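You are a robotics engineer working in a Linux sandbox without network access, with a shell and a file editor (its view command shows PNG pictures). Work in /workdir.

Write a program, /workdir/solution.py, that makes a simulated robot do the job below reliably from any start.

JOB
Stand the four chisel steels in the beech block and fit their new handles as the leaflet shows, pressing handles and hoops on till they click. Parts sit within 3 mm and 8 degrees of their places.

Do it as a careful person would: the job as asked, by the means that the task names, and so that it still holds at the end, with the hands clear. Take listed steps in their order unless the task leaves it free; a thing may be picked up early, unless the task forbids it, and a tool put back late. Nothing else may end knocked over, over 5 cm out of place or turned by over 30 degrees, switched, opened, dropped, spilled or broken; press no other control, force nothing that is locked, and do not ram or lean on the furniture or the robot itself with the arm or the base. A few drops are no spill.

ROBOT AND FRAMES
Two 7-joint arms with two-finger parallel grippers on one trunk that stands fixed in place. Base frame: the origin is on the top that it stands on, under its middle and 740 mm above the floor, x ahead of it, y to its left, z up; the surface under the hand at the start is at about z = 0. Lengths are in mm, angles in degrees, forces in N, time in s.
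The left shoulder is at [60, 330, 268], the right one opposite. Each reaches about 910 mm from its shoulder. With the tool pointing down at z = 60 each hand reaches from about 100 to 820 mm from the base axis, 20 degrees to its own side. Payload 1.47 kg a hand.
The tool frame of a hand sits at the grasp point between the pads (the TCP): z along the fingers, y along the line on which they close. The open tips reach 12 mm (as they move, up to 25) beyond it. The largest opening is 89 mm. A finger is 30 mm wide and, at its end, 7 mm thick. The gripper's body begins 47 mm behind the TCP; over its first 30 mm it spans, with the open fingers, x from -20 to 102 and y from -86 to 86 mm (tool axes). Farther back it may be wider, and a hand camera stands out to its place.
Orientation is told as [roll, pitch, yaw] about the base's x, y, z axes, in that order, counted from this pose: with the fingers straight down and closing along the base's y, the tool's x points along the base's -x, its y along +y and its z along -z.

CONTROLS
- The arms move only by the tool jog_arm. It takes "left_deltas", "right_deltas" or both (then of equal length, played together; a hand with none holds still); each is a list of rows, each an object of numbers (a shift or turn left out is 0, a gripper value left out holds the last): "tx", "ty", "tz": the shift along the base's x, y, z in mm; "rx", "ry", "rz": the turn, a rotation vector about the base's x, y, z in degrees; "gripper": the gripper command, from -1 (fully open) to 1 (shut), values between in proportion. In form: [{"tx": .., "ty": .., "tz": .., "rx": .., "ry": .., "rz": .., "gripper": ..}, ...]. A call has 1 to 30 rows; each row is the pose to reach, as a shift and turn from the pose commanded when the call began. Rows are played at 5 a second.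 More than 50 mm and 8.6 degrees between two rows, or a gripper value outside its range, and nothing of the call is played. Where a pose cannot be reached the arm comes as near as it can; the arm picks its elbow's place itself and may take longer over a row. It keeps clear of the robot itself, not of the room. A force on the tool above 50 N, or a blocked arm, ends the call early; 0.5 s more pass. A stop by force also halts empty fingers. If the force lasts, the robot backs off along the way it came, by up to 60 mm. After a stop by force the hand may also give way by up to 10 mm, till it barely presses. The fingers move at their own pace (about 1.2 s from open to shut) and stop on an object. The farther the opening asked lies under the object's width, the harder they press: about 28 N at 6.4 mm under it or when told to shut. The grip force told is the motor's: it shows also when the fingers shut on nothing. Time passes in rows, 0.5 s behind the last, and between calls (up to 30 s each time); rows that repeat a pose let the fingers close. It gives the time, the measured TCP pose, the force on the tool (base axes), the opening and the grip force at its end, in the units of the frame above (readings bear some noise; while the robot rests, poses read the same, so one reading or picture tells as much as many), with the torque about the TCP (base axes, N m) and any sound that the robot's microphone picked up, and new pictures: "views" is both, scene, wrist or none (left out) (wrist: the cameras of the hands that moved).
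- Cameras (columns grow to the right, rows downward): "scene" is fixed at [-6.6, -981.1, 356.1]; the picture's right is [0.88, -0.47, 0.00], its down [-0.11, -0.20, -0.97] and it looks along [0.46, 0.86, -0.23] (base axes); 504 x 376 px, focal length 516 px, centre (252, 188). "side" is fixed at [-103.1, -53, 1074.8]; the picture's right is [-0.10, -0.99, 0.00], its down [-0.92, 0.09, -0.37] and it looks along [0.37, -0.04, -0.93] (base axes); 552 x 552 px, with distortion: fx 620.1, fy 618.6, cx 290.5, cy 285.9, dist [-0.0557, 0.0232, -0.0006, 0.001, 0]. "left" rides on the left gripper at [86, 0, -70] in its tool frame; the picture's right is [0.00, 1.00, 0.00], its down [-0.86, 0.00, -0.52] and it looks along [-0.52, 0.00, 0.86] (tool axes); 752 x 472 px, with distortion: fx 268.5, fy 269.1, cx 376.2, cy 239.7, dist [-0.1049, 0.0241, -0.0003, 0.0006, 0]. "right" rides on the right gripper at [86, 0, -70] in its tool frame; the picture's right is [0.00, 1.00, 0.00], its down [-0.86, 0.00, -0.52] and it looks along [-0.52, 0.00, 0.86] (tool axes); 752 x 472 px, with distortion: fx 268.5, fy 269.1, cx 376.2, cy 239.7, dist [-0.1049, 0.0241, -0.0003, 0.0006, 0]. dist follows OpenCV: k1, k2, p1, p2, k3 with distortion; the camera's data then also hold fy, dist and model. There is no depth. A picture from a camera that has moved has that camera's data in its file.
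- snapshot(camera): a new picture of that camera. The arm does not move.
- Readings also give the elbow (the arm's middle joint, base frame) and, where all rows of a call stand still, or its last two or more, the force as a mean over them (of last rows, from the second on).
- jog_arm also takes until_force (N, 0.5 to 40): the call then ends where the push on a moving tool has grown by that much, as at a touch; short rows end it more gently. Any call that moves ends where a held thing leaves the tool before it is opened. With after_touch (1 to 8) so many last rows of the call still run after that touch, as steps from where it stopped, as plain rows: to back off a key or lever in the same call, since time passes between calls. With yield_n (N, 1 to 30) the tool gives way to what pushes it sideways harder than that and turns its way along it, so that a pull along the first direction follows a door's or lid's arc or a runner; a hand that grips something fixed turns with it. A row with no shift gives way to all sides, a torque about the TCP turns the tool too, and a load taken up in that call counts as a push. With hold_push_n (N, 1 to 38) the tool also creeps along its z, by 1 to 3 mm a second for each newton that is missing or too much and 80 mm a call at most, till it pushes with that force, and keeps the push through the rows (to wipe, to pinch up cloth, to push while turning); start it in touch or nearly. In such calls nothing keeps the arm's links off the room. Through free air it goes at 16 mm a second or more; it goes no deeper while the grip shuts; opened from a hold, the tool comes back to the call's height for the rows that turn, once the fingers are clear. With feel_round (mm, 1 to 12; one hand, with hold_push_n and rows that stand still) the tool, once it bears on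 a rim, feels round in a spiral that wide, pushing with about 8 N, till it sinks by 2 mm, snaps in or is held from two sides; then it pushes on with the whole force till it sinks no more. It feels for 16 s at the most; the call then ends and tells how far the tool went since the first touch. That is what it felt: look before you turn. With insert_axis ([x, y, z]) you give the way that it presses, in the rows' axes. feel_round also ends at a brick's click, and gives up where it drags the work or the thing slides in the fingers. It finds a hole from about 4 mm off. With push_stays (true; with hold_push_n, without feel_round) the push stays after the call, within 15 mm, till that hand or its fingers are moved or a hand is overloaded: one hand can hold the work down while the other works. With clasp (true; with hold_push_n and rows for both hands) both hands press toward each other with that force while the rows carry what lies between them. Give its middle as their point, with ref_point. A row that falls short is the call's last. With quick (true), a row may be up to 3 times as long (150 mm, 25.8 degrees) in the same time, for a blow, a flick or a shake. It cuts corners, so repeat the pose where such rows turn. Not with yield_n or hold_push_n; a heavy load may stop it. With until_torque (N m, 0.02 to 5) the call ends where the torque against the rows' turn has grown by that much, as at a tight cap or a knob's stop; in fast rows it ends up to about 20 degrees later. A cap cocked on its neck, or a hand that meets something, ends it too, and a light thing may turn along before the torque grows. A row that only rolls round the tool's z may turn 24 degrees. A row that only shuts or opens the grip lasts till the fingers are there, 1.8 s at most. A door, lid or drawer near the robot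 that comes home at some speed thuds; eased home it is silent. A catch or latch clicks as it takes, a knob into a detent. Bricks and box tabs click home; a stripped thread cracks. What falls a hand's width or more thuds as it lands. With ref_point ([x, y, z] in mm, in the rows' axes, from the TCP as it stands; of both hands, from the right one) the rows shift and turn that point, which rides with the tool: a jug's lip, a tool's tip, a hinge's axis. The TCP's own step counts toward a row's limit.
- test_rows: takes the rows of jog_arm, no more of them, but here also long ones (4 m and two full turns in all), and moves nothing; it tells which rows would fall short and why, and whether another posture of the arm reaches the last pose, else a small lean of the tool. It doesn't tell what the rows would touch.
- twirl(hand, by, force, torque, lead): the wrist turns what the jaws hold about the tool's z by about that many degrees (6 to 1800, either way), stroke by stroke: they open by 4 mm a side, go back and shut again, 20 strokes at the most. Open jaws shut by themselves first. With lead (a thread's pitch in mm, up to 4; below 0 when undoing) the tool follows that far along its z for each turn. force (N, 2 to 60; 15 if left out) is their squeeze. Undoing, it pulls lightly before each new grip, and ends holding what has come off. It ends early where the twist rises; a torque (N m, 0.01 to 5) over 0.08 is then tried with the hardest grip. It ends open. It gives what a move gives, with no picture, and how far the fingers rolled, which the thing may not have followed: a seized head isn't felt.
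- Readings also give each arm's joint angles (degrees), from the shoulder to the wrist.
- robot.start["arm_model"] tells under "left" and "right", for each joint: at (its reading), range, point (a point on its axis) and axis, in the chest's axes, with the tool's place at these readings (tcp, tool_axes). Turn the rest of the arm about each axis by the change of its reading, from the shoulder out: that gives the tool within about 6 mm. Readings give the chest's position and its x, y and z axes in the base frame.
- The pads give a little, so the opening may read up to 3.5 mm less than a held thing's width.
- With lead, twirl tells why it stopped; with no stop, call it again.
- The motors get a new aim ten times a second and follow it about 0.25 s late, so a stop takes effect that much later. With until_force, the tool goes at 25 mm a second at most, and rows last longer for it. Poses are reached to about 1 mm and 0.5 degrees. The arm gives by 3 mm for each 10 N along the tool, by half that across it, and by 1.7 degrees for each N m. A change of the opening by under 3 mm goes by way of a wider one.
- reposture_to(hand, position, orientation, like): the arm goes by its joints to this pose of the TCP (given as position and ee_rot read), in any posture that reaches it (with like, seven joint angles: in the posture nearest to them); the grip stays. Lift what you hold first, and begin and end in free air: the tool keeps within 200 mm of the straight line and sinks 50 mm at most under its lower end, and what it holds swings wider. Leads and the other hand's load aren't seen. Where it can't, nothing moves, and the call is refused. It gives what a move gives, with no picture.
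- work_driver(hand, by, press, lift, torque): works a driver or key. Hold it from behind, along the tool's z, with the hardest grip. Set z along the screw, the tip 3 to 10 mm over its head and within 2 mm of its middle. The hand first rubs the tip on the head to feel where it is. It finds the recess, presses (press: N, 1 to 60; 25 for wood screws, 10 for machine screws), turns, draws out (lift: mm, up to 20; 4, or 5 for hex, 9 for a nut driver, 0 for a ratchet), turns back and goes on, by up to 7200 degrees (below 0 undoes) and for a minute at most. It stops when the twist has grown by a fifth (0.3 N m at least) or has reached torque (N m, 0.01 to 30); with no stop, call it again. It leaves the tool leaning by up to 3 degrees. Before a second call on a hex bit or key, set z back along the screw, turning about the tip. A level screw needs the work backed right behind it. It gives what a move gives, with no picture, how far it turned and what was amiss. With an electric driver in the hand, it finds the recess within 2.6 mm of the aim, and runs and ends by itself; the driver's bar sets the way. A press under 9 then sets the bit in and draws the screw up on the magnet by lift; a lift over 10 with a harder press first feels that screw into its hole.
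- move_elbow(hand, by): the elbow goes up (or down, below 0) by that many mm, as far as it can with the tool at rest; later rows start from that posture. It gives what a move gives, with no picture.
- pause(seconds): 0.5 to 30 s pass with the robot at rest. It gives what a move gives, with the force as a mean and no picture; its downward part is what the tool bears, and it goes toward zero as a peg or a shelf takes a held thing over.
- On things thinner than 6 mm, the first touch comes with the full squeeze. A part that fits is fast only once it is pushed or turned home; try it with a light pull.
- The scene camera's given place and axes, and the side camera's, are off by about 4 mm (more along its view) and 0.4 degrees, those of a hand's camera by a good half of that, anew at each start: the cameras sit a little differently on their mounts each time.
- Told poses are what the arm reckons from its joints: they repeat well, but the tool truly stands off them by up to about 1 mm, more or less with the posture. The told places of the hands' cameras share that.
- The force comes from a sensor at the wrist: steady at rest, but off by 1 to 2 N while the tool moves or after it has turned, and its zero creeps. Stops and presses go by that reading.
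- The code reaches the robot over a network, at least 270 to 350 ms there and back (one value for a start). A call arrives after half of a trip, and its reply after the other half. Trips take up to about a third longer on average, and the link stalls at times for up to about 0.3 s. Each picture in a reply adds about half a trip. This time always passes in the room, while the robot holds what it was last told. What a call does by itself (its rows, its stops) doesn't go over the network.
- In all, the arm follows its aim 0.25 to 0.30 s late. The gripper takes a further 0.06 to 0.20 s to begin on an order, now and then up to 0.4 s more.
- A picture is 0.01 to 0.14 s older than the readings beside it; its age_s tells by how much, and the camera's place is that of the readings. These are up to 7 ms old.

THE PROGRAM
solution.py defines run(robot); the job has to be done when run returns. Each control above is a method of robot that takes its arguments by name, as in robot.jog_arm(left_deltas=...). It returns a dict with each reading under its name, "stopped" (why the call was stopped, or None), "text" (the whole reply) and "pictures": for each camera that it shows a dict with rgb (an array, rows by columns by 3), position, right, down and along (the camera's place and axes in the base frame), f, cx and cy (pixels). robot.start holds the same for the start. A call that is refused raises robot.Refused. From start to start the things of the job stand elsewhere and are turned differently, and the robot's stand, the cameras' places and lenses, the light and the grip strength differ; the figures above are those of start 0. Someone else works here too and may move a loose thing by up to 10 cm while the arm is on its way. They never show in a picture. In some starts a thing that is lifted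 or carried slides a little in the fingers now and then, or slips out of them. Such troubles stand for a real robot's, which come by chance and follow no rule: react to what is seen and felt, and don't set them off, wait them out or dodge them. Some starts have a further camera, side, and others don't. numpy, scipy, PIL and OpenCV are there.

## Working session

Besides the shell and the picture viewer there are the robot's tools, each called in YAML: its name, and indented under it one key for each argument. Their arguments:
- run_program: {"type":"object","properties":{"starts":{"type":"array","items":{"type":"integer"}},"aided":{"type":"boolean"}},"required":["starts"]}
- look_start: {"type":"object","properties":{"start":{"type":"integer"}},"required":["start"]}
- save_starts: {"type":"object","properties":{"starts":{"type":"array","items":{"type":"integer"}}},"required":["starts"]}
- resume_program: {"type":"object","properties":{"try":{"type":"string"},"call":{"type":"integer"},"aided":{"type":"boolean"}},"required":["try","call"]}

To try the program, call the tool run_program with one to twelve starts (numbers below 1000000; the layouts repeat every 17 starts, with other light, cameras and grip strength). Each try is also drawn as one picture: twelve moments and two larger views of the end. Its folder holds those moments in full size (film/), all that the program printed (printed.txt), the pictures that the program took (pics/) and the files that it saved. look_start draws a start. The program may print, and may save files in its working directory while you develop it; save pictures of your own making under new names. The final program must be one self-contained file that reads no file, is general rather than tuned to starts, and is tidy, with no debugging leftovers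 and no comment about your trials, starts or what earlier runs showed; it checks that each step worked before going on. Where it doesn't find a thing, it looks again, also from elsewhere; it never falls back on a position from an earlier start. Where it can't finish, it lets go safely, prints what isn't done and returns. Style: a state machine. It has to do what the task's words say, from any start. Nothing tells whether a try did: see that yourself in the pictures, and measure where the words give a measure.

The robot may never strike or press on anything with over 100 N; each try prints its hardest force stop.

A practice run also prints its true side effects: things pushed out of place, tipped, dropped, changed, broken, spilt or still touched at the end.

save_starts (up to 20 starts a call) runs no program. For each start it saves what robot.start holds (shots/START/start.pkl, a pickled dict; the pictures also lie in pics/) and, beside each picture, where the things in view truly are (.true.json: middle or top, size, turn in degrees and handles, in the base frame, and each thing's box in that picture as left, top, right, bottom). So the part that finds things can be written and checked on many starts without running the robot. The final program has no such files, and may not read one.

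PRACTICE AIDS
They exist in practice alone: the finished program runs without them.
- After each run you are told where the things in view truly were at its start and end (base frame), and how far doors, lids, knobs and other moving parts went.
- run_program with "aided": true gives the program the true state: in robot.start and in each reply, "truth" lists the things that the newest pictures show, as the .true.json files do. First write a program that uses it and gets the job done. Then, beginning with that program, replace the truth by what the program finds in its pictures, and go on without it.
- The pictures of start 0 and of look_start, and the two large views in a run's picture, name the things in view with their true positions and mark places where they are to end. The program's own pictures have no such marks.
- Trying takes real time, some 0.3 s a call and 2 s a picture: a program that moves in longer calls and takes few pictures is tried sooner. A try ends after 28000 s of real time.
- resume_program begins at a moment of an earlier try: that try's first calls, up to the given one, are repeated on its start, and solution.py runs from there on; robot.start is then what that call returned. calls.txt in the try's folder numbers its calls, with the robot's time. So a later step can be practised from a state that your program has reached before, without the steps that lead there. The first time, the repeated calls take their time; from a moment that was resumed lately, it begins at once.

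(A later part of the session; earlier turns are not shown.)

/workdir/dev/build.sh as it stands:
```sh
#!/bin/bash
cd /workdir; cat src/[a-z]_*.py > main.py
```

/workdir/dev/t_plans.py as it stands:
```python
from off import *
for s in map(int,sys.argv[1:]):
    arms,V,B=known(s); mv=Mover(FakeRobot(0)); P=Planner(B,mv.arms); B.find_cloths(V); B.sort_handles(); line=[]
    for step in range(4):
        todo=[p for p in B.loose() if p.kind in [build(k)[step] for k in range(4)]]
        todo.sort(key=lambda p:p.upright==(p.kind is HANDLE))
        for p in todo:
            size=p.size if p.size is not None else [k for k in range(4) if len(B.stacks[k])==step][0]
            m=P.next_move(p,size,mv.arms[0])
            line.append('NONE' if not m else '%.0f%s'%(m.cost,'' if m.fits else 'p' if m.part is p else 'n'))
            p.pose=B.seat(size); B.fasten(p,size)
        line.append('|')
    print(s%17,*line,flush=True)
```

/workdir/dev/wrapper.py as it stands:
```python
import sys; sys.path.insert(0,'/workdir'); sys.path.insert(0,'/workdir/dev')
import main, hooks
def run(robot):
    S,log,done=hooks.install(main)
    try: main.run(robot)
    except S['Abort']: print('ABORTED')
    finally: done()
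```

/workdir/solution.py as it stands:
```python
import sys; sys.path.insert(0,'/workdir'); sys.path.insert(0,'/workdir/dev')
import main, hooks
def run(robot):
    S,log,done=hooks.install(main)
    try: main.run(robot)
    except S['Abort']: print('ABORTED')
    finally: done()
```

View /tmp/m.png

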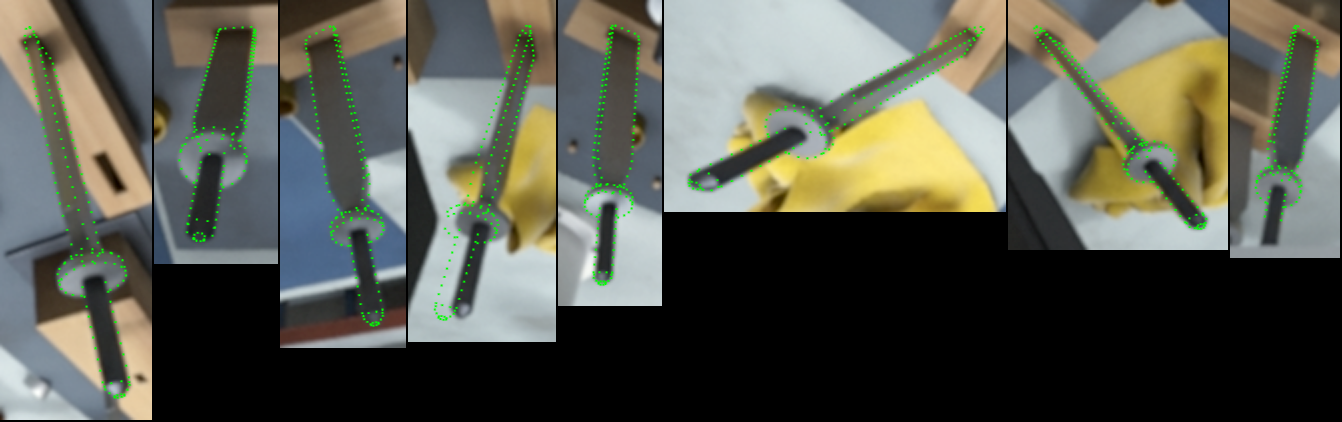

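```bash
cd /workdir && bash dev/build.sh && cp dev/wrapper.py solution.py && cd dev && (python t_plans.py 34 35 36 37 38 39 40 41 42 > /tmp/p1.txt 2>&1 & python t_plans.py 43 44 45 46 47 48 49 50 > /tmp/p2.txt 2>&1; wait; cat /tmp/p1.txt /tmp/p2.txt)
```

```text
0 0 1 1 10p | 1 1 5 1 | 19p 3 1 1 | 3 3 1 9p |
1 1 1 1 8 | 2 1 2 4 | 1 0 0 0 | 4 2 7 6 |
2 1 1 1 11 | 1 1 1 1 | 7 1 0 1 | 1 3 9p 19p |
3 1 1 1 18p | 1 1 5 8p | 0 0 1 1 | 1 1 5 3 |
4 1 1 1 11p | 2 2 1 4 | 0 0 0 4 | 3 3 3 10p |
5 0 1 1 12p | 1 2 1 18p | 11p 1 0 3 | 6 8 2 6 |
6 1 1 1 13p | 1 4 4 3 | 2 0 0 1 | 1 3 3 33p |
7 0 1 1 18p | 5 2 1 9p | 1 0 0 0 | 4 4 1 20p |
8 1 1 1 10 | 2 1 5 1 | 1 0 1 0 | 3 2 8 11p |
9 1 1 1 8 | 7 1 8 1 | 0 0 0 0 | 1 3 2 6 |
10 1 1 1 18 | 2 1 1 16p | 1 1 1 0 | 3 6 2 3 |
11 1 1 1 12 | 3 7 3 2 | 1 1 0 0 | 7 3 5 1 |
12 1 1 1 12 | 5 2 1 1 | 2 0 0 0 | 3 1 3 9p |
13 1 1 1 11p | 3 1 5 18n | 13p 0 1 0 | 1 2 2 15p |
14 0 0 1 11p | 3 2 2 10p | 0 0 2 1 | 3 8 1 3 |
15 1 1 1 10 | 2 5 5 2 | 12p 0 3 3 | 2 2 4 1 |
16 1 1 1 11p | 1 4 3 2 | 13 13p 0 1 | 4 1 2 11p |
```

run_program:
  starts: [152,162,143,160,177,163,180,187,189,190,192,193]
  aided: true

```text
start 152: the program ran to its end; ended at 1020 s after 446 calls; force stops 0; side effects: none; picture: runs/038_start152/film.png
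truly, at the start (base frame, mm): narrow chisel steel middle [419.0, 285.0, 88.0], turned -90.0 degrees; brass ferrule middle [278.0, 430.0, 20.0], turned 158.0 degrees; medium chisel steel middle [339.0, 365.0, 88.0], turned -90.0 degrees; brass ferrule middle [399.0, 161.0, 20.0], turned 119.0 degrees; wide chisel steel middle [419.0, 365.0, 88.0], turned -90.0 degrees; brass ferrule middle [248.0, 324.0, 20.0], turned -38.0 degrees; broadest chisel steel middle [569.0, 433.0, 7.0], turned -52.0 degrees; brass ferrule middle [130.0, 88.0, 8.0], turned -4.0 degrees; ash handle middle [281.0, -196.0, 69.0], turned -175.0 degrees; steel hoop middle [158.0, 2.0, 14.0], turned -103.0 degrees; boxwood handle middle [43.0, -96.0, 15.0], turned 139.0 degrees; steel hoop middle [426.0, -64.0, 18.0], turned 118.0 degrees; stained handle middle [380.0, -332.0, 69.0], turned -33.0 degrees; steel hoop middle [379.0, 115.0, 18.0], turned -19.0 degrees; walnut handle middle [205.0, -323.0, 27.0], turned 96.0 degrees; steel hoop middle [556.0, -208.0, 6.0], turned 122.0 degrees
truly, at the end (base frame, mm): narrow chisel steel middle [284.0, 167.0, 100.0], turned -90.0 degrees; brass ferrule middle [286.0, -66.0, 148.0], turned 69.0 degrees; medium chisel steel middle [284.0, 89.0, 100.0], turned -90.0 degrees; brass ferrule middle [284.0, 167.0, 148.0], turned 104.0 degrees; wide chisel steel middle [286.0, 11.0, 100.0], turned -90.0 degrees; brass ferrule middle [286.0, 11.0, 148.0], turned -99.0 degrees; broadest chisel steel middle [286.0, -67.0, 100.0], turned -90.0 degrees; brass ferrule middle [285.0, 89.0, 148.0], turned -19.0 degrees; ash handle middle [284.0, 167.0, 200.0], turned -148.0 degrees; steel hoop middle [286.0, -67.0, 249.0], turned -154.0 degrees; boxwood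 handle middle [284.0, 89.0, 200.0], turned 75.0 degrees; steel hoop middle [283.0, 167.0, 249.0], turned 149.0 degrees; stained handle middle [286.0, 11.0, 200.0], turned 24.0 degrees; steel hoop middle [284.0, 89.0, 249.0], turned -35.0 degrees; walnut handle middle [286.0, -67.0, 200.0], turned 171.0 degrees; steel hoop middle [286.0, 11.0, 249.0], turned 166.0 degrees
#232 carry: no way found for the right arm
#446 All four chisels are fitted.
1 troubles calls 446 t 1019 cpu 55 MB 225

start 162: the program ran to its end; ended at 1245 s after 522 calls; force stops 0; side effects: none; picture: runs/038_start162/film.png
truly, at the start (base frame, mm): narrow chisel steel middle [469.0, 385.0, 88.0], turned -90.0 degrees; brass ferrule middle [201.0, 119.0, 8.0], turned -102.0 degrees; medium chisel steel middle [389.0, 465.0, 88.0], turned -90.0 degrees; brass ferrule middle [397.0, 536.0, 20.0], turned -118.0 degrees; wide chisel steel middle [469.0, 465.0, 88.0], turned -90.0 degrees; brass ferrule middle [163.0, 367.0, 8.0], turned 171.0 degrees; broadest chisel steel middle [434.0, 217.0, 21.0], turned 133.0 degrees; brass ferrule middle [533.0, 464.0, 8.0], turned -45.0 degrees; ash handle middle [326.0, -194.0, 69.0], turned 3.0 degrees; steel hoop middle [125.0, 211.0, 6.0], turned -14.0 degrees; boxwood handle middle [432.0, 136.0, 69.0], turned 58.0 degrees; steel hoop middle [437.0, -295.0, 6.0], turned 178.0 degrees; stained handle middle [329.0, -49.0, 69.0], turned 54.0 degrees; steel hoop middle [229.0, 68.0, 18.0], turned -89.0 degrees; walnut handle middle [174.0, 64.0, 57.0], turned 57.0 degrees; steel hoop middle [412.0, -143.0, 18.0], turned 38.0 degrees
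truly, at the end (base frame, mm): narrow chisel steel middle [334.0, 268.0, 100.0], turned -90.0 degrees; brass ferrule middle [336.0, 111.0, 148.0], turned -86.0 degrees; medium chisel steel middle [334.0, 189.0, 100.0], turned -90.0 degrees; brass ferrule middle [335.0, 33.0, 148.0], turned 53.0 degrees; wide chisel steel middle [336.0, 111.0, 100.0], turned -90.0 degrees; brass ferrule middle [334.0, 267.0, 148.0], turned 140.0 degrees; broadest chisel steel middle [335.0, 33.0, 100.0], turned -90.0 degrees; brass ferrule middle [334.0, 189.0, 148.0], turned -90.0 degrees; ash handle middle [334.0, 268.0, 200.0], turned 48.0 degrees; steel hoop middle [334.0, 268.0, 249.0], turned 32.0 degrees; boxwood handle middle [334.0, 189.0, 200.0], turned 59.0 degrees; steel hoop middle [336.0, 111.0, 249.0], turned -136.0 degrees; stained handle middle [336.0, 111.0, 200.0], turned 105.0 degrees; steel hoop middle [334.0, 189.0, 249.0], turned -59.0 degrees; walnut handle middle [334.0, 33.0, 200.0], turned 41.0 degrees; steel hoop middle [334.0, 33.0, 249.0], turned 66.0 degrees
#250 align: the handle has left the fingers
#252 a handle is not where it was
#296 carry: the left arm was stopped: stopped in row 1 (left hand): the held thing le
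#298 a handle is not where it was
#364 carry: the left arm was stopped: stopped in row 1 (left hand): the held thing le
#522 All four chisels are fitted.
6 troubles calls 522 t 1245 cpu 61 MB 226

start 143: the program ran to its end; ended at 1081 s after 464 calls; force stops 0; side effects: none; picture: runs/038_start143/film.png
truly, at the start (base frame, mm): narrow chisel steel middle [469.0, 135.0, 88.0], turned -90.0 degrees; brass ferrule middle [171.0, 86.0, 8.0], turned 127.0 degrees; medium chisel steel middle [389.0, 215.0, 88.0], turned -90.0 degrees; brass ferrule middle [525.0, 162.0, 13.0], turned 63.0 degrees; wide chisel steel middle [469.0, 215.0, 88.0], turned -90.0 degrees; brass ferrule middle [546.0, 209.0, 8.0], turned 68.0 degrees; broadest chisel steel middle [502.0, 301.0, 10.0], turned -99.0 degrees; brass ferrule middle [156.0, 203.0, 8.0], turned -20.0 degrees; ash handle middle [447.0, -117.0, 69.0], turned 76.0 degrees; steel hoop middle [220.0, -146.0, 18.0], turned -157.0 degrees; boxwood handle middle [464.0, -238.0, 69.0], turned 21.0 degrees; steel hoop middle [414.0, -284.0, 18.0], turned 89.0 degrees; stained handle middle [466.0, -59.0, 69.0], turned -174.0 degrees; steel hoop middle [208.0, -309.0, 14.0], turned 37.0 degrees; walnut handle middle [463.0, -183.0, 69.0], turned 71.0 degrees; steel hoop middle [244.0, -484.0, 18.0], turned -121.0 degrees
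truly, at the end (base frame, mm): narrow chisel steel middle [334.0, 18.0, 100.0], turned -88.0 degrees; brass ferrule middle [334.0, -61.0, 148.0], turned 95.0 degrees; medium chisel steel middle [334.0, -61.0, 100.0], turned -90.0 degrees; brass ferrule middle [334.0, -217.0, 148.0], turned 13.0 degrees; wide chisel steel middle [336.0, -138.0, 100.0], turned -90.0 degrees; brass ferrule middle [336.0, -139.0, 148.0], turned 22.0 degrees; broadest chisel steel middle [334.0, -217.0, 100.0], turned -90.0 degrees; brass ferrule middle [334.0, 17.0, 148.0], turned -21.0 degrees; ash handle middle [333.0, 17.0, 200.0], turned 92.0 degrees; steel hoop middle [334.0, -61.0, 249.0], turned -142.0 degrees; boxwood handle middle [334.0, -61.0, 200.0], turned 45.0 degrees; steel hoop middle [333.0, 17.0, 249.0], turned 135.0 degrees; stained handle middle [336.0, -138.0, 200.0], turned -174.0 degrees; steel hoop middle [333.0, -217.0, 249.0], turned 42.0 degrees; walnut handle middle [334.0, -217.0, 200.0], turned 71.0 degrees; steel hoop middle [336.0, -138.0, 249.0], turned -45.0 degrees
#108 align: the 30 mm steel doesn't sit in the fingers as it should
#186 a ferrule is not where it was
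#378 a hoop is not where it was
#464 All four chisels are fitted.
3 troubles calls 464 t 1081 cpu 63 MB 243

start 160: the program ran to its end; ended at 1071 s after 476 calls; force stops 0; side effects: none; picture: runs/038_start160/film.png
truly, at the start (base frame, mm): narrow chisel steel middle [469.0, 135.0, 88.0], turned -90.0 degrees; brass ferrule middle [171.0, 86.0, 8.0], turned 127.0 degrees; medium chisel steel middle [389.0, 215.0, 88.0], turned -90.0 degrees; brass ferrule middle [525.0, 162.0, 13.0], turned 63.0 degrees; wide chisel steel middle [469.0, 215.0, 88.0], turned -90.0 degrees; brass ferrule middle [546.0, 209.0, 8.0], turned 68.0 degrees; broadest chisel steel middle [502.0, 301.0, 10.0], turned -99.0 degrees; brass ferrule middle [156.0, 203.0, 8.0], turned -20.0 degrees; ash handle middle [447.0, -117.0, 69.0], turned 76.0 degrees; steel hoop middle [220.0, -146.0, 18.0], turned -157.0 degrees; boxwood handle middle [464.0, -238.0, 69.0], turned 21.0 degrees; steel hoop middle [414.0, -284.0, 18.0], turned 89.0 degrees; stained handle middle [466.0, -59.0, 69.0], turned -174.0 degrees; steel hoop middle [208.0, -309.0, 14.0], turned 37.0 degrees; walnut handle middle [463.0, -183.0, 69.0], turned 71.0 degrees; steel hoop middle [244.0, -484.0, 18.0], turned -121.0 degrees
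truly, at the end (base frame, mm): narrow chisel steel middle [335.0, 17.0, 100.0], turned -91.0 degrees; brass ferrule middle [334.0, -139.0, 148.0], turned 81.0 degrees; medium chisel steel middle [336.0, -61.0, 100.0], turned -90.0 degrees; brass ferrule middle [334.0, -217.0, 148.0], turned 173.0 degrees; wide chisel steel middle [334.0, -139.0, 100.0], turned -90.0 degrees; brass ferrule middle [334.0, 17.0, 148.0], turned 38.0 degrees; broadest chisel steel middle [335.0, -217.0, 100.0], turned -90.0 degrees; brass ferrule middle [336.0, -61.0, 148.0], turned -21.0 degrees; ash handle middle [334.0, 17.0, 200.0], turned 106.0 degrees; steel hoop middle [334.0, -139.0, 249.0], turned -142.0 degrees; boxwood handle middle [336.0, -61.0, 200.0], turned 51.0 degrees; steel hoop middle [334.0, 17.0, 249.0], turned 135.0 degrees; stained handle middle [334.0, -139.0, 200.0], turned -173.0 degrees; steel hoop middle [334.0, -217.0, 249.0], turned 43.0 degrees; walnut handle middle [334.0, -217.0, 200.0], turned 70.0 degrees; steel hoop middle [336.0, -61.0, 249.0], turned -29.0 degrees
#107 align: the 30 mm steel doesn't sit in the fingers as it should
#386 a hoop is not where it was
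#476 All four chisels are fitted.
2 troubles calls 476 t 1071 cpu 77 MB 246

start 177: the program ran to its end; ended at 1925 s after 860 calls; force stops 0; side effects: none; picture: runs/038_start177/film.png
truly, at the start (base frame, mm): narrow chisel steel middle [469.0, 135.0, 88.0], turned -90.0 degrees; brass ferrule middle [171.0, 86.0, 8.0], turned 127.0 degrees; medium chisel steel middle [389.0, 215.0, 88.0], turned -90.0 degrees; brass ferrule middle [525.0, 162.0, 13.0], turned 63.0 degrees; wide chisel steel middle [469.0, 215.0, 88.0], turned -90.0 degrees; brass ferrule middle [546.0, 209.0, 8.0], turned 68.0 degrees; broadest chisel steel middle [502.0, 301.0, 10.0], turned -99.0 degrees; brass ferrule middle [156.0, 203.0, 8.0], turned -20.0 degrees; ash handle middle [447.0, -117.0, 69.0], turned 76.0 degrees; steel hoop middle [220.0, -146.0, 18.0], turned -157.0 degrees; boxwood handle middle [464.0, -238.0, 69.0], turned 21.0 degrees; steel hoop middle [414.0, -284.0, 18.0], turned 89.0 degrees; stained handle middle [466.0, -59.0, 69.0], turned -174.0 degrees; steel hoop middle [208.0, -309.0, 14.0], turned 37.0 degrees; walnut handle middle [463.0, -183.0, 69.0], turned 71.0 degrees; steel hoop middle [244.0, -484.0, 18.0], turned -121.0 degrees
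truly, at the end (base frame, mm): narrow chisel steel middle [334.0, 17.0, 100.0], turned -90.0 degrees; brass ferrule middle [334.0, -139.0, 148.0], turned 80.0 degrees; medium chisel steel middle [335.0, -61.0, 100.0], turned -90.0 degrees; brass ferrule middle [335.0, -217.0, 148.0], turned -71.0 degrees; wide chisel steel middle [335.0, -139.0, 100.0], turned -90.0 degrees; brass ferrule middle [335.0, -61.0, 148.0], turned 79.0 degrees; broadest chisel steel middle [335.0, -217.0, 100.0], turned -90.0 degrees; brass ferrule middle [335.0, 17.0, 148.0], turned -20.0 degrees; ash handle middle [334.0, 17.0, 200.0], turned 91.0 degrees; steel hoop middle [334.0, -139.0, 249.0], turned -142.0 degrees; boxwood handle middle [335.0, -61.0, 200.0], turned 34.0 degrees; steel hoop middle [334.0, 17.0, 249.0], turned 134.0 degrees; stained handle middle [334.0, -139.0, 200.0], turned -173.0 degrees; steel hoop middle [334.0, -217.0, 249.0], turned -32.0 degrees; walnut handle middle [334.0, -217.0, 200.0], turned 116.0 degrees; steel hoop middle [334.0, -61.0, 249.0], turned -31.0 degrees
#102 take: the left arm was stopped: stopped in row 5 (left hand): the held thing lef
#104 a 30 mm steel is not where it was
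#124 take: the fingers did not get hold of the 30 mm steel
#192 take: the fingers did not get hold of the 30 mm steel
#207 approach: no way found to take a 30 mm steel
#860 All four chisels are fitted.
17 troubles calls 860 t 1925 cpu 100 MB 244

start 163: the program ran to its end; ended at 987 s after 449 calls; force stops 0; side effects: none; picture: runs/038_start163/film.png
truly, at the start (base frame, mm): narrow chisel steel middle [471.0, 135.0, 88.0], turned -90.0 degrees; brass ferrule middle [283.0, 252.0, 20.0], turned -26.0 degrees; medium chisel steel middle [391.0, 215.0, 88.0], turned -90.0 degrees; brass ferrule middle [530.0, 298.0, 11.0], turned -53.0 degrees; wide chisel steel middle [471.0, 215.0, 88.0], turned -90.0 degrees; brass ferrule middle [344.0, 165.0, 20.0], turned 178.0 degrees; broadest chisel steel middle [457.0, 272.0, 19.0], turned 70.0 degrees; brass ferrule middle [227.0, -107.0, 20.0], turned 174.0 degrees; ash handle middle [461.0, -72.0, 69.0], turned -42.0 degrees; steel hoop middle [117.0, -199.0, 6.0], turned -2.0 degrees; boxwood handle middle [531.0, -418.0, 57.0], turned -19.0 degrees; steel hoop middle [336.0, -487.0, 18.0], turned 87.0 degrees; stained handle middle [385.0, -371.0, 69.0], turned -39.0 degrees; steel hoop middle [450.0, -471.0, 18.0], turned -66.0 degrees; walnut handle middle [486.0, -290.0, 69.0], turned -179.0 degrees; steel hoop middle [418.0, -179.0, 18.0], turned -126.0 degrees
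truly, at the end (base frame, mm): narrow chisel steel middle [335.0, 17.0, 100.0], turned -95.0 degrees; brass ferrule middle [334.0, -60.0, 148.0], turned -55.0 degrees; medium chisel steel middle [334.0, -60.0, 100.0], turned -90.0 degrees; brass ferrule middle [334.0, -216.0, 148.0], turned 46.0 degrees; wide chisel steel middle [336.0, -139.0, 100.0], turned -90.0 degrees; brass ferrule middle [335.0, 17.0, 148.0], turned 162.0 degrees; broadest chisel steel middle [334.0, -216.0, 100.0], turned -90.0 degrees; brass ferrule middle [336.0, -139.0, 148.0], turned -171.0 degrees; ash handle middle [334.0, 17.0, 200.0], turned -28.0 degrees; steel hoop middle [333.0, -60.0, 249.0], turned -16.0 degrees; boxwood handle middle [334.0, -60.0, 200.0], turned 42.0 degrees; steel hoop middle [333.0, -216.0, 249.0], turned 125.0 degrees; stained handle middle [336.0, -139.0, 200.0], turned 6.0 degrees; steel hoop middle [336.0, -139.0, 249.0], turned -5.0 degrees; walnut handle middle [333.0, -216.0, 200.0], turned -164.0 degrees; steel hoop middle [334.0, 17.0, 249.0], turned -97.0 degrees
#449 All four chisels are fitted.
0 troubles calls 449 t 987 cpu 76 MB 223

start 180: the program ran to its end; ended at 981 s after 444 calls; force stops 0; side effects: none; picture: runs/038_start180/film.png
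truly, at the start (base frame, mm): narrow chisel steel middle [471.0, 135.0, 88.0], turned -90.0 degrees; brass ferrule middle [283.0, 252.0, 20.0], turned -26.0 degrees; medium chisel steel middle [391.0, 215.0, 88.0], turned -90.0 degrees; brass ferrule middle [530.0, 298.0, 11.0], turned -53.0 degrees; wide chisel steel middle [471.0, 215.0, 88.0], turned -90.0 degrees; brass ferrule middle [344.0, 165.0, 20.0], turned 178.0 degrees; broadest chisel steel middle [457.0, 272.0, 19.0], turned 70.0 degrees; brass ferrule middle [227.0, -107.0, 20.0], turned 174.0 degrees; ash handle middle [461.0, -72.0, 69.0], turned -42.0 degrees; steel hoop middle [117.0, -199.0, 6.0], turned -2.0 degrees; boxwood handle middle [531.0, -418.0, 57.0], turned -19.0 degrees; steel hoop middle [336.0, -487.0, 18.0], turned 87.0 degrees; stained handle middle [385.0, -371.0, 69.0], turned -39.0 degrees; steel hoop middle [450.0, -471.0, 18.0], turned -66.0 degrees; walnut handle middle [486.0, -290.0, 69.0], turned -179.0 degrees; steel hoop middle [418.0, -179.0, 18.0], turned -126.0 degrees
truly, at the end (base frame, mm): narrow chisel steel middle [335.0, 17.0, 100.0], turned -94.0 degrees; brass ferrule middle [335.0, -60.0, 148.0], turned -56.0 degrees; medium chisel steel middle [336.0, -61.0, 100.0], turned -90.0 degrees; brass ferrule middle [335.0, -217.0, 148.0], turned 45.0 degrees; wide chisel steel middle [336.0, -139.0, 100.0], turned -90.0 degrees; brass ferrule middle [335.0, 17.0, 148.0], turned 162.0 degrees; broadest chisel steel middle [335.0, -217.0, 100.0], turned -90.0 degrees; brass ferrule middle [336.0, -139.0, 148.0], turned -171.0 degrees; ash handle middle [334.0, 17.0, 200.0], turned -29.0 degrees; steel hoop middle [336.0, -139.0, 249.0], turned -32.0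 degrees; boxwood handle middle [336.0, -61.0, 200.0], turned 41.0 degrees; steel hoop middle [334.0, -217.0, 249.0], turned 131.0 degrees; stained handle middle [336.0, -139.0, 200.0], turned 5.0 degrees; steel hoop middle [336.0, -61.0, 249.0], turned -6.0 degrees; walnut handle middle [334.0, -217.0, 200.0], turned -163.0 degrees; steel hoop middle [334.0, 17.0, 249.0], turned -96.0 degrees
#444 All four chisels are fitted.
0 troubles calls 444 t 981 cpu 77 MB 227

start 187: the program ran to its end; ended at 1141 s after 494 calls; force stops 0; side effects: none; picture: runs/038_start187/film.png
truly, at the start (base frame, mm): narrow chisel steel middle [469.0, 135.0, 88.0], turned -90.0 degrees; brass ferrule middle [468.0, 275.0, 20.0], turned -151.0 degrees; medium chisel steel middle [389.0, 215.0, 88.0], turned -90.0 degrees; brass ferrule middle [503.0, 96.0, 20.0], turned 45.0 degrees; wide chisel steel middle [469.0, 215.0, 88.0], turned -90.0 degrees; brass ferrule middle [233.0, -12.0, 20.0], turned -133.0 degrees; broadest chisel steel middle [483.0, 26.0, 19.0], turned -176.0 degrees; brass ferrule middle [166.0, 217.0, 8.0], turned -59.0 degrees; ash handle middle [351.0, -335.0, 69.0], turned -56.0 degrees; steel hoop middle [434.0, -87.0, 18.0], turned -14.0 degrees; boxwood handle middle [482.0, -314.0, 69.0], turned 111.0 degrees; steel hoop middle [523.0, -434.0, 14.0], turned -63.0 degrees; stained handle middle [158.0, -248.0, 15.0], turned -92.0 degrees; steel hoop middle [323.0, -442.0, 18.0], turned -139.0 degrees; walnut handle middle [259.0, -429.0, 69.0], turned 76.0 degrees; steel hoop middle [243.0, -140.0, 18.0], turned 48.0 degrees
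truly, at the end (base frame, mm): narrow chisel steel middle [334.0, 17.0, 100.0], turned -90.0 degrees; brass ferrule middle [334.0, -217.0, 148.0], turned 150.0 degrees; medium chisel steel middle [335.0, -61.0, 100.0], turned -92.0 degrees; brass ferrule middle [335.0, -138.0, 148.0], turned 16.0 degrees; wide chisel steel middle [336.0, -138.0, 100.0], turned -90.0 degrees; brass ferrule middle [334.0, 17.0, 148.0], turned -147.0 degrees; broadest chisel steel middle [335.0, -217.0, 100.0], turned -90.0 degrees; brass ferrule middle [334.0, -61.0, 148.0], turned -74.0 degrees; ash handle middle [333.0, 17.0, 200.0], turned -11.0 degrees; steel hoop middle [333.0, 17.0, 249.0], turned 1.0 degrees; boxwood handle middle [334.0, -61.0, 200.0], turned 155.0 degrees; steel hoop middle [334.0, -217.0, 249.0], turned 63.0 degrees; stained handle middle [336.0, -138.0, 200.0], turned 149.0 degrees; steel hoop middle [333.0, -61.0, 249.0], turned -63.0 degrees; walnut handle middle [334.0, -217.0, 200.0], turned 90.0 degrees; steel hoop middle [336.0, -138.0, 249.0], turned 64.0 degrees
#102 take: the left arm was stopped: stopped in row 6 (left hand): the held thing lef
#104 a 30 mm steel is not where it was
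#494 All four chisels are fitted.
2 troubles calls 494 t 1141 cpu 69 MB 243

start 189: the program ran to its end; ended at 928 s after 425 calls; force stops 0; side effects: none; picture: runs/038_start189/film.png
truly, at the start (base frame, mm): narrow chisel steel middle [469.0, 235.0, 88.0], turned -90.0 degrees; brass ferrule middle [423.0, 69.0, 20.0], turned -119.0 degrees; medium chisel steel middle [389.0, 315.0, 88.0], turned -90.0 degrees; brass ferrule middle [462.0, 177.0, 20.0], turned 162.0 degrees; wide chisel steel middle [469.0, 315.0, 88.0], turned -90.0 degrees; brass ferrule middle [562.0, 328.0, 8.0], turned -28.0 degrees; broadest chisel steel middle [506.0, 377.0, 17.0], turned -94.0 degrees; brass ferrule middle [231.0, 63.0, 20.0], turned 144.0 degrees; ash handle middle [458.0, -448.0, 15.0], turned 175.0 degrees; steel hoop middle [414.0, -127.0, 18.0], turned -16.0 degrees; boxwood handle middle [453.0, -257.0, 69.0], turned -126.0 degrees; steel hoop middle [247.0, -43.0, 18.0], turned 125.0 degrees; stained handle middle [565.0, -251.0, 57.0], turned 45.0 degrees; steel hoop middle [523.0, -326.0, 14.0], turned -21.0 degrees; walnut handle middle [375.0, -249.0, 69.0], turned -117.0 degrees; steel hoop middle [208.0, -340.0, 14.0], turned 30.0 degrees
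truly, at the end (base frame, mm): narrow chisel steel middle [334.0, 117.0, 100.0], turned -92.0 degrees; brass ferrule middle [334.0, 39.0, 148.0], turned -137.0 degrees; medium chisel steel middle [334.0, 39.0, 100.0], turned -90.0 degrees; brass ferrule middle [334.0, -40.0, 148.0], turned 133.0 degrees; wide chisel steel middle [334.0, -39.0, 100.0], turned -90.0 degrees; brass ferrule middle [334.0, -117.0, 148.0], turned -88.0 degrees; broadest chisel steel middle [334.0, -117.0, 100.0], turned -90.0 degrees; brass ferrule middle [334.0, 117.0, 148.0], turned 161.0 degrees; ash handle middle [334.0, 117.0, 200.0], turned -163.0 degrees; steel hoop middle [333.0, 39.0, 249.0], turned 14.0 degrees; boxwood handle middle [333.0, 39.0, 200.0], turned -112.0 degrees; steel hoop middle [334.0, 117.0, 249.0], turned 126.0 degrees; stained handle middle [334.0, -39.0, 200.0], turned 75.0 degrees; steel hoop middle [334.0, -39.0, 249.0], turned 90.0 degrees; walnut handle middle [334.0, -117.0, 200.0], turned -87.0 degrees; steel hoop middle [333.0, -117.0, 249.0], turned 23.0 degrees
#425 All four chisels are fitted.
0 troubles calls 425 t 927 cpu 73 MB 229

start 190: the program ran to its end; ended at 1011 s after 460 calls; force stops 0; side effects: none; picture: runs/038_start190/film.png
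truly, at the start (base frame, mm): narrow chisel steel middle [469.0, 235.0, 88.0], turned -90.0 degrees; brass ferrule middle [526.0, 243.0, 14.0], turned -76.0 degrees; medium chisel steel middle [389.0, 315.0, 88.0], turned -90.0 degrees; brass ferrule middle [217.0, 329.0, 20.0], turned 4.0 degrees; wide chisel steel middle [469.0, 315.0, 88.0], turned -90.0 degrees; brass ferrule middle [427.0, 365.0, 20.0], turned 178.0 degrees; broadest chisel steel middle [249.0, 96.0, 20.0], turned -148.0 degrees; brass ferrule middle [491.0, 109.0, 20.0], turned 115.0 degrees; ash handle middle [443.0, -261.0, 69.0], turned -43.0 degrees; steel hoop middle [251.0, -444.0, 6.0], turned 114.0 degrees; boxwood handle middle [218.0, -109.0, 69.0], turned -164.0 degrees; steel hoop middle [398.0, -429.0, 6.0], turned 4.0 degrees; stained handle middle [293.0, -238.0, 69.0], turned -29.0 degrees; steel hoop middle [461.0, -85.0, 18.0], turned 143.0 degrees; walnut handle middle [472.0, -371.0, 69.0], turned -118.0 degrees; steel hoop middle [463.0, -142.0, 18.0], turned 94.0 degrees
truly, at the end (base frame, mm): narrow chisel steel middle [335.0, 117.0, 100.0], turned -94.0 degrees; brass ferrule middle [334.0, -116.0, 148.0], turned -148.0 degrees; medium chisel steel middle [334.0, 39.0, 100.0], turned -90.0 degrees; brass ferrule middle [334.0, -39.0, 148.0], turned -55.0 degrees; wide chisel steel middle [334.0, -39.0, 100.0], turned -90.0 degrees; broadest chisel steel middle [334.0, -116.0, 100.0], turned -90.0 degrees; brass ferrule middle [334.0, 39.0, 148.0], turned 100.0 degrees; ash handle middle [334.0, 117.0, 200.0], turned 2.0 degrees; steel hoop middle [334.0, -39.0, 249.0], turned -171.0 degrees; boxwood handle middle [334.0, 39.0, 200.0], turned -164.0 degrees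; steel hoop middle [333.0, -116.0, 249.0], turned 178.0 degrees; stained handle middle [334.0, -39.0, 200.0], turned -13.0 degrees; steel hoop middle [334.0, 39.0, 249.0], turned 158.0 degrees; walnut handle middle [334.0, -116.0, 200.0], turned -74.0 degrees; steel hoop middle [334.0, 117.0, 249.0], turned 124.0 degrees; green boot sock middle [175.0, 786.0, 3.0], its own corners (two of the hem, then the upper outer ends) [[3.0, 831.0, 6.0], [176.0, 700.0, 1.0], [363.0, 794.0, 2.0], [324.0, 864.0, 5.0]], the middle of its top edge [162.0, 798.0, 2.0], 100% lying open
#460 All four chisels are fitted.
0 troubles calls 460 t 1011 cpu 69 MB 229

start 192: the program ran to its end; ended at 1182 s after 517 calls; force stops 0; side effects: none; picture: runs/038_start192/film.png
truly, at the start (base frame, mm): narrow chisel steel middle [469.0, 135.0, 88.0], turned -90.0 degrees; brass ferrule middle [393.0, 281.0, 20.0], turned 178.0 degrees; medium chisel steel middle [389.0, 215.0, 88.0], turned -90.0 degrees; brass ferrule middle [271.0, 305.0, 12.0], turned -1.0 degrees; wide chisel steel middle [469.0, 215.0, 88.0], turned -90.0 degrees; brass ferrule middle [288.0, 92.0, 20.0], turned 154.0 degrees; broadest chisel steel middle [234.0, -37.0, 16.0], turned -51.0 degrees; brass ferrule middle [171.0, 44.0, 8.0], turned 8.0 degrees; ash handle middle [157.0, -128.0, 15.0], turned 79.0 degrees; steel hoop middle [249.0, -366.0, 18.0], turned 14.0 degrees; boxwood handle middle [424.0, -391.0, 69.0], turned -143.0 degrees; steel hoop middle [152.0, -225.0, 6.0], turned 19.0 degrees; stained handle middle [430.0, -182.0, 69.0], turned 146.0 degrees; steel hoop middle [470.0, -485.0, 18.0], turned -37.0 degrees; walnut handle middle [225.0, -481.0, 69.0], turned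 -178.0 degrees; steel hoop middle [181.0, -311.0, 6.0], turned 58.0 degrees
truly, at the end (base frame, mm): narrow chisel steel middle [334.0, 17.0, 100.0], turned -90.0 degrees; brass ferrule middle [334.0, -139.0, 148.0], turned 129.0 degrees; medium chisel steel middle [334.0, -60.0, 100.0], turned -90.0 degrees; brass ferrule middle [335.0, -217.0, 148.0], turned 166.0 degrees; wide chisel steel middle [334.0, -139.0, 100.0], turned -90.0 degrees; brass ferrule middle [334.0, 17.0, 148.0], turned 154.0 degrees; broadest chisel steel middle [335.0, -217.0, 100.0], turned -90.0 degrees; brass ferrule middle [334.0, -61.0, 148.0], turned 23.0 degrees; ash handle middle [333.0, 17.0, 200.0], turned 44.0 degrees; steel hoop middle [334.0, -60.0, 249.0], turned 74.0 degrees; boxwood handle middle [334.0, -60.0, 200.0], turned -83.0 degrees; steel hoop middle [334.0, -139.0, 249.0], turned 5.0 degrees; stained handle middle [334.0, -139.0, 200.0], turned 160.0 degrees; steel hoop middle [334.0, -217.0, 249.0], turned 8.0 degrees; walnut handle middle [334.0, -217.0, 200.0], turned -178.0 degrees; steel hoop middle [333.0, 17.0, 249.0], turned 97.0 degrees
#261 a ferrule is not where it was
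#517 All four chisels are fitted.
1 troubles calls 517 t 1182 cpu 73 MB 246

start 193: the program ran to its end; ended at 1027 s after 464 calls; force stops 0; side effects: none; picture: runs/038_start193/film.png
truly, at the start (base frame, mm): narrow chisel steel middle [469.0, 235.0, 88.0], turned -90.0 degrees; brass ferrule middle [263.0, 346.0, 20.0], turned 100.0 degrees; medium chisel steel middle [389.0, 315.0, 88.0], turned -90.0 degrees; brass ferrule middle [251.0, -27.0, 20.0], turned -47.0 degrees; wide chisel steel middle [469.0, 315.0, 88.0], turned -90.0 degrees; brass ferrule middle [242.0, 198.0, 20.0], turned -90.0 degrees; broadest chisel steel middle [217.0, 154.0, 15.0], turned -123.0 degrees; brass ferrule middle [422.0, 13.0, 20.0], turned -170.0 degrees; ash handle middle [534.0, -252.0, 57.0], turned -85.0 degrees; steel hoop middle [471.0, -340.0, 18.0], turned -104.0 degrees; boxwood handle middle [496.0, -133.0, 69.0], turned -96.0 degrees; steel hoop middle [182.0, -341.0, 6.0], turned -85.0 degrees; stained handle middle [171.0, -171.0, 57.0], turned 102.0 degrees; steel hoop middle [244.0, -96.0, 18.0], turned -145.0 degrees; walnut handle middle [433.0, -47.0, 69.0], turned 2.0 degrees; steel hoop middle [371.0, -220.0, 18.0], turned -156.0 degrees
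truly, at the end (base frame, mm): narrow chisel steel middle [334.0, 117.0, 100.0], turned -90.0 degrees; brass ferrule middle [334.0, 39.0, 148.0], turned 55.0 degrees; medium chisel steel middle [334.0, 39.0, 100.0], turned -90.0 degrees; brass ferrule middle [334.0, 117.0, 148.0], turned -51.0 degrees; wide chisel steel middle [336.0, -39.0, 100.0], turned -90.0 degrees; brass ferrule middle [334.0, -117.0, 148.0], turned -119.0 degrees; broadest chisel steel middle [334.0, -117.0, 100.0], turned 90.0 degrees; brass ferrule middle [336.0, -39.0, 148.0], turned 175.0 degrees; ash handle middle [334.0, 117.0, 200.0], turned -40.0 degrees; steel hoop middle [333.0, 39.0, 249.0], turned -44.0 degrees; boxwood handle middle [334.0, 39.0, 200.0], turned -66.0 degrees; steel hoop middle [333.0, -117.0, 249.0], turned 153.0 degrees; stained handle middle [336.0, -39.0, 200.0], turned 12.0 degrees; steel hoop middle [333.0, 117.0, 249.0], turned -144.0 degrees; walnut handle middle [333.0, -117.0, 200.0], turned -13.0 degrees; steel hoop middle [336.0, -39.0, 249.0], turned -126.0 degrees
#464 All four chisels are fitted.
0 troubles calls 464 t 1027 cpu 65 MB 242
```

```bash
cd /workdir; awk '/locate 30 mm/{f=1} /locate ferrule/{f=0} f' runs/038_start177/log.txt | grep -v -e is_in_place -e sight_slot -e recover | sed 's/found.*\(30 ([^)]*)[0-9.]*\).*missing/found \1 missing/' | cut -c1-150 | head -120
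```

```text
#90 t225 locate 30 mm steel [501.7 299.8   9.6] -> slot 3
    fit 30 mm steel 1 0.54 [502.  299.8   9.4] d [ 0.4  0.  -0.2] lean 89 TRUE[-0.   1.2  0.6] t90 y-99
    fit 30 mm steel 2 0.63 [501.7 299.8   9.3] d [-0.3  0.  -0. ] lean 90 TRUE[0.3 1.2 0.7] t90 y-99
    plan 30 mm steel left 18.1 PARK [ 258.9 -120.3   13. ] +14 -15 w 6.6 22.6 z 32.8
   #100 jog_arm 4  [445.  315.   32.2] F [ 0.3 -0.2  0.5] w 22.7
   #102 jog_arm  STOP row 5: the held thing left the tool; the commanded [445.1 315.4  71.6] F [ 0.  -0.2  0.3] w 0.0
!! take: the left arm was stopped: stopped in row 5 (left hand): the held thing left the tool; the commanded pose is now the measured one ('left', [-3
!! a 30 mm steel is not where it was
#104 t259 search_nearby
    found 30 (497,298,89)0.58 missing []
#112 t275 locate 30 mm steel [497.7 298.6   8.6] -> slot 3
    fit 30 mm steel 1 0.62 [497.4 298.2   7.9] d [-0.4 -0.5 -0.7] lean 90 TRUE[-0.4  0.8  2.1] t90 y-91
    fit 30 mm steel 2 0.61 [497.5 297.8   8.8] d [ 0.1 -0.4  0.9] lean 90 TRUE[-0.5  1.2  1.2] t90 y-91
    plan 30 mm steel left 20.2 PARK [ 258.9 -120.3   13. ] +15 -15 w 6.6 22.6 z 33.5
   #122 jog_arm 4 STOP row 14:  [439.8 305.7  32.5] F [0.1 0.1 0.8] w 22.7
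!! take: the fingers did not get hold of the 30 mm steel
#126 t310 survey
    found 30 (497,297,90)0.60 missing []
#159 t375 locate 30 mm steel [497.5 297.8   8.9] -> slot 3
    fit 30 mm steel 1 0.64 [497.7 298.8   8.4] d [ 0.3  1.1 -0.5] lean 91 TRUE[0.3 1.2 1.6] t90 y-91
    fit 30 mm steel 2 0.61 [497.8 298.9   8.3] d [ 0.   0.1 -0.1] lean 90 TRUE[0.2 1.1 1.7] t90 y-91
    plan ferrule left 182.8 PARK [480.2  29.3  11.2] +0 +0 w 23 39 z 28.8
    fit ferrule 1 0.68 [546.4 208.    8. ] d [ 0.5 -0.   0.1] lean 0 TRUE[-0.4  1.   0. ] t0
   #171 jog_arm 4  [548.8 208.4  28.6] F [-0.2 -0.2  0.3] w 38.5
    held 0.51 [0.6 1.2 0.8] [-0.  -0.5  0. ] TRUE[-0.3  0.3 -0.7] t0
   #178 jog_arm 3 STOP row 14:  [482.   32.6  41. ] F [-0.3 -0.3  0.4] w 22.7
#180 t424 locate 30 mm steel [497.8 298.9   8.3] -> slot 3
    fit 30 mm steel 1 0.59 [498.3 298.2   9.2] d [ 0.6 -0.7  1. ] lean 91 TRUE[-0.3  1.8  0.8] t90 y-91
    fit 30 mm steel 2 0.63 [498.2 298.2   9.2] d [-0.2 -0.   0. ] lean 90 TRUE[-0.2  1.8  0.8] t90 y-91
    plan 30 mm steel left 33.7 PARK [ 258.9 -120.3   13. ] +14 -15 w 6.6 22.6 z 33.7
   #190 jog_arm 4 STOP row 15:  [440.  305.9  32.9] F [-0.1  0.1  0.7] w 22.7
!! take: the fingers did not get hold of the 30 mm steel
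#194 t456 search_nearby
    found 30 (498,298,90)0.63 missing []
#203 t477 locate 30 mm steel [498.2 298.2   9.2] -> slot 3
    fit 30 mm steel 1 0.62 [498.1 299.    7.6] d [-0.1  0.8 -1.6] lean 90 TRUE[-0.1  1.   2.4] t90 y-89
    fit 30 mm steel 2 0.59 [498.1 299.    7.6] d [0. 0. 0.] lean 90 TRUE[-0.1  1.   2.4] t90 y-89
!! approach: no way found to take a 30 mm steel
#208 t488 survey
    found 30 (498,299,90)0.60 missing []
#241 t554 locate 30 mm steel [498.1 299.    7.6] -> slot 3
    fit 30 mm steel 1 0.63 [498.1 298.9   7.9] d [ 0.  -0.2  0.2] lean 90 TRUE[-0.1  1.1  2.1] t90 y-89
    fit 30 mm steel 2 0.60 [498.1 299.    7.5] d [ 0.   0.1 -0.3] lean 90 TRUE[-0.1  1.   2.5] t90 y-89
!! approach: no way found to take a 30 mm steel
#248 t574 search_nearby
    found 30 (498,299,89)0.60 missing []
#257 t593 locate 30 mm steel [498.1 299.    7.5] -> slot 3
    fit 30 mm steel 1 0.52 [497.8 298.7   7.8] d [-0.3 -0.3  0.2] lean 90 TRUE[0.2 1.3 2.2] t90 y-89
    fit 30 mm steel 2 0.64 [498.4 298.6   9.1] d [ 0.6 -0.1  1.3] lean 90 TRUE[-0.4  1.4  0.9] t90 y-89
    plan 30 mm steel left 47.3 PARK [ 258.9 -120.3   13. ] +14 -15 w 6.6 22.6 z 33.7
   #267 jog_arm 4 STOP row 14:  [440.5 304.2  32.8] F [-0.1  0.4  0.3] w 22.3
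!! take: the fingers did not get hold of the 30 mm steel
#271 t624 survey
    found 30 (498,298,90)0.64 missing []
#303 t687 locate 30 mm steel [498.4 298.6   9.1] -> slot 3
    fit 30 mm steel 1 0.57 [499.6 298.4  11.1] d [ 1.2 -0.2  2. ] lean 91 TRUE[-0.6  3.6 -2.1] t90 y-87
    fit 30 mm steel 2 0.61 [498.7 300.4   8.1] d [-0.9  2.  -2.9] lean 90 TRUE[0.3 1.6 0.9] t90 y-87
    fit 30 mm steel 2 0.61 [498.7 300.5   7.9] d [-0.1  0.1 -0.2] lean 90 TRUE[0.3 1.5 1.1] t90 y-87
!! approach: no way found to take a 30 mm steel
#310 t706 search_nearby
    found 30 (498,300,90)0.60 missing []
#319 t725 locate 30 mm steel [498.7 300.5   7.9] -> slot 3
    fit 30 mm steel 1 0.50 [498.4 300.3   7.4] d [-0.2 -0.2 -0.4] lean 90 TRUE[0.6 1.7 1.6] t90 y-87
    fit 30 mm steel 2 0.64 [498.9 300.4   8.6] d [0.5 0.1 1.2] lean 90 TRUE[0.1 1.6 0.4] t90 y-87
!! approach: no way found to take a 30 mm steel
#324 t736 survey
    found 30 (498,300,90)0.64 missing []
#358 t798 locate 30 mm steel [498.9 300.4   8.6] -> slot 3
    fit 30 mm steel 1 0.65 [498.6 300.7   7.8] d [-0.3  0.3 -0.8] lean 90 TRUE[0.4 1.3 1.2] t90 y-87
    fit 30 mm steel 2 0.60 [498.4 300.7   7.8] d [-0.2 -0.   0. ] lean 90 TRUE[0.6 1.3 1.2] t90 y-87
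!! approach: no way found to take a 30 mm steel
#365 t818 search_nearby
    found 30 (498,300,90)0.60 missing []
#374 t838 locate 30 mm steel [498.4 300.7   7.8] -> slot 3
    fit 30 mm steel 1 0.49 [498.  300.4   7.4] d [-0.4 -0.3 -0.5] lean 89 TRUE[1.  1.6 1.6] t90 y-87
    fit 30 mm steel 2 0.64 [498.6 300.3   8.5] d [ 0.6 -0.   1.2] lean 90 TRUE[0.4 1.7 0.5] t90 y-87
!! approach: no way found to take a 30 mm steel
#379 t848 survey
    found 30 (498,300,90)0.64 missing []
#411 t908 locate 30 mm steel [498.6 300.3   8.5] -> slot 3
    fit 30 mm steel 1 0.64 [498.9 300.6   8.5] d [ 0.3  0.2 -0.1] lean 90 TRUE[0.1 1.4 0.5] t90 y-87
    fit 30 mm steel 2 0.61 [498.6 300.6   8.5] d [-0.3 -0.   0. ] lean 90 TRUE[0.4 1.4 0.5] t90 y-87
!! approach: no way found to take a 30 mm steel
#418 t927 search_nearby
    found 30 (498,300,90)0.61 missing []
#427 t947 locate 30 mm steel [498.6 300.5   8.5] -> slot 3
    fit 30 mm steel 1 0.49 [497.9 300.2   7.4] d [-0.6 -0.3 -1.1] lean 90 TRUE[1.1 1.8 1.6] t90 y-87
    fit 30 mm steel 2 0.63 [498.7 300.3   9.1] d [0.7 0.1 1.6] lean 90 TRUE[ 0.3  1.7 -0.1] t90 y-87
    plan 30 mm steel left 20.7 PARK [ 258.9 -120.3   13. ] +19 -8 w 30 39 z 33.1
   #437 jog_arm 4 STOP row 16:  [497.5 308.3  30.9] F [0.4 0.  0.5] w 39.2
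    held 0.76 [0.2 0.2 0.5] [ 0.1 -1.7 -0.9] TRUE[ 0.1 -0.   2.3] t85 y-165 my y6
   #445 jog_arm 3 STOP row 18:  [237.4 -53.7  42.8] F [-0.1 -0.8 -0.3] w 29.9
#447 t994 locate 30 mm steel [240.3 -50.9  18. ] -> slot 3
    fit 30 mm steel 1 0.53 [240.9 -51.8  18.9] d [ 0.6 -0.9  0.9] lean 87 TRUE[ 0.1 -0.2  0.1] t86 y-165
    fit 30 mm steel 2 0.54 [241.3 -52.   17.8] d [ 0.4 -0.2 -1.1] lean 86 TRUE[-0.3  0.   1.2] t86 y-165
    plan 30 mm steel right 11.8 fit +43 -44 w 6.6 22.6 z 45.0
   #461 jog_arm 4  [229.4  14.5  44.8] F [-0.1  0.2  0.2] w 22.3
    held 0.67 [0.  0.4 0.6] [  0.  -37.8  -0.2] TRUE[-2.  -0.5  0.7] t38 y-87 my y86
!! align: the 30 mm steel doesn't sit in the fingers as it should
#466 t1041 try_again
    held 0.69 [ 0.4 -0.3  0.1] [0.1 1.1 0. ] TRUE[-1.5 -0.6 -0.6] t1 y-90 my y-269
   #472 jog_arm 3 STOP row 22:  [ 347.4 -213.9  180.5] F [-0.1  0.4  0.3] w 6.8
    check 0.56 [ 1.1 -0.1 30.1] axis [1.8 0.2] [ 336.8 -217.6   99.8] TRUE[-0.8  0.6  0.2] t2 y-90
```

```bash
cd /workdir && for s in 143 160; do awk '/locate 30 mm/{f=1} /locate ferrule/{f=0} f' runs/038_start$s/log.txt | grep -v -e is_in_place -e sight_slot -e recover -e found | cut -c1-150 | head -24; done; grep '!!' runs/038_start177/log.txt | cut -c1-70 | tail -8; ls shots | tr '\n' ' '
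```

```text
#89 t222 locate 30 mm steel [500.6 302.5   9.8] -> slot 3
    fit 30 mm steel 1 0.59 [501.1 302.7  10.3] d [0.5 0.2 0.5] lean 89 TRUE[ 0.9 -1.7 -0.3] t90 y-99
    fit 30 mm steel 2 0.66 [500.6 302.3   9.4] d [-0.5 -0.4 -0.9] lean 90 TRUE[ 1.4 -1.3  0.6] t90 y-99
    plan 30 mm steel right 17.5 fit +29 -60 w 6.6 15.6 z 30.6
   #102 jog_arm 4 STOP row 16:  [429.7 313.5  29.7] F [ 0.  -0.3  0.6] w 15.7
    held 0.64 [ 0.2 -0.4 -4. ] [  2.2 -28.8 -11.1] TRUE[2.6 0.  1.6] t29 y74 my y-99
!! align: the 30 mm steel doesn't sit in the fingers as it should
#108 t272 try_again
    held 0.67 [1.1 0.7 0.2] [ 0.2 -0.  -2.1] TRUE[-1.1  0.8 -0.4] t0 y-92 my y88
   #114 jog_arm 3 STOP row 23:  [ 349.1 -220.3  183.3] F [-0.1  0.1  0.5] w 6.8
    check 0.58 [ 0.2  0.2 30.2] axis [ 0.2 -0.2] [ 335.5 -217.    99.9] TRUE[-0.5 -0.   0.1] t0 y-90
#89 t218 locate 30 mm steel [502.7 301.9  11.6] -> slot 3
    fit 30 mm steel 1 0.50 [502.7 302.2  10.3] d [ 0.1  0.3 -1.3] lean 94 TRUE[-0.7 -1.2 -0.3] t90 y-99
    fit 30 mm steel 2 0.55 [502.8 302.6  11. ] d [0.  0.4 0.7] lean 93 TRUE[-0.8 -1.6 -1. ] t90 y-99
    plan 30 mm steel right 14.9 fit +31 -59 w 6.6 15.6 z 32.5
   #102 jog_arm 4  [436.8 309.9  32.4] F [-0.1 -0.2 -0.2] w 15.7
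    held 0.56 [ 0.2  0.  -0.1] [  0.  -38.    0.2] TRUE[-1.1  1.6  1.8] t38 y-97 my y-263
!! align: the 30 mm steel doesn't sit in the fingers as it should
#107 t264 try_again
    held 0.59 [0.3 0.1 0.1] [-0.1  1.5  0.6] TRUE[ 0.   1.5 -0.1] t2 y-90 my y-269
   #114 jog_arm 3 STOP row 23:  [ 345.1 -227.7  179. ] F [ 0.2 -0.5  0. ] w 6.7
    check 0.54 [ 0.5  0.7 30. ] axis [ 0.6 -0.4] [ 335.5 -217.3   99.8] TRUE[-0.5  1.3  0.2] t0 y-91
!! approach: no way found to take a 30 mm steel
!! approach: no way found to take a 30 mm steel
!! align: the 30 mm steel doesn't sit in the fingers as it should
!! a ferrule is not where it was
!! the ferrule stopped 29 mm short of its seat
!! the ferrule stopped 28 mm short of its seat
!! a hoop is not where it was
!! All four chisels are fitted.
0 1 10 11 12 13 14 15 16 17 18 19 2 20 21 22 23 24 25 26 27 28 29 3 30 31 32 33 4 5 6 65 7 70 73 74 75 8 9 
```

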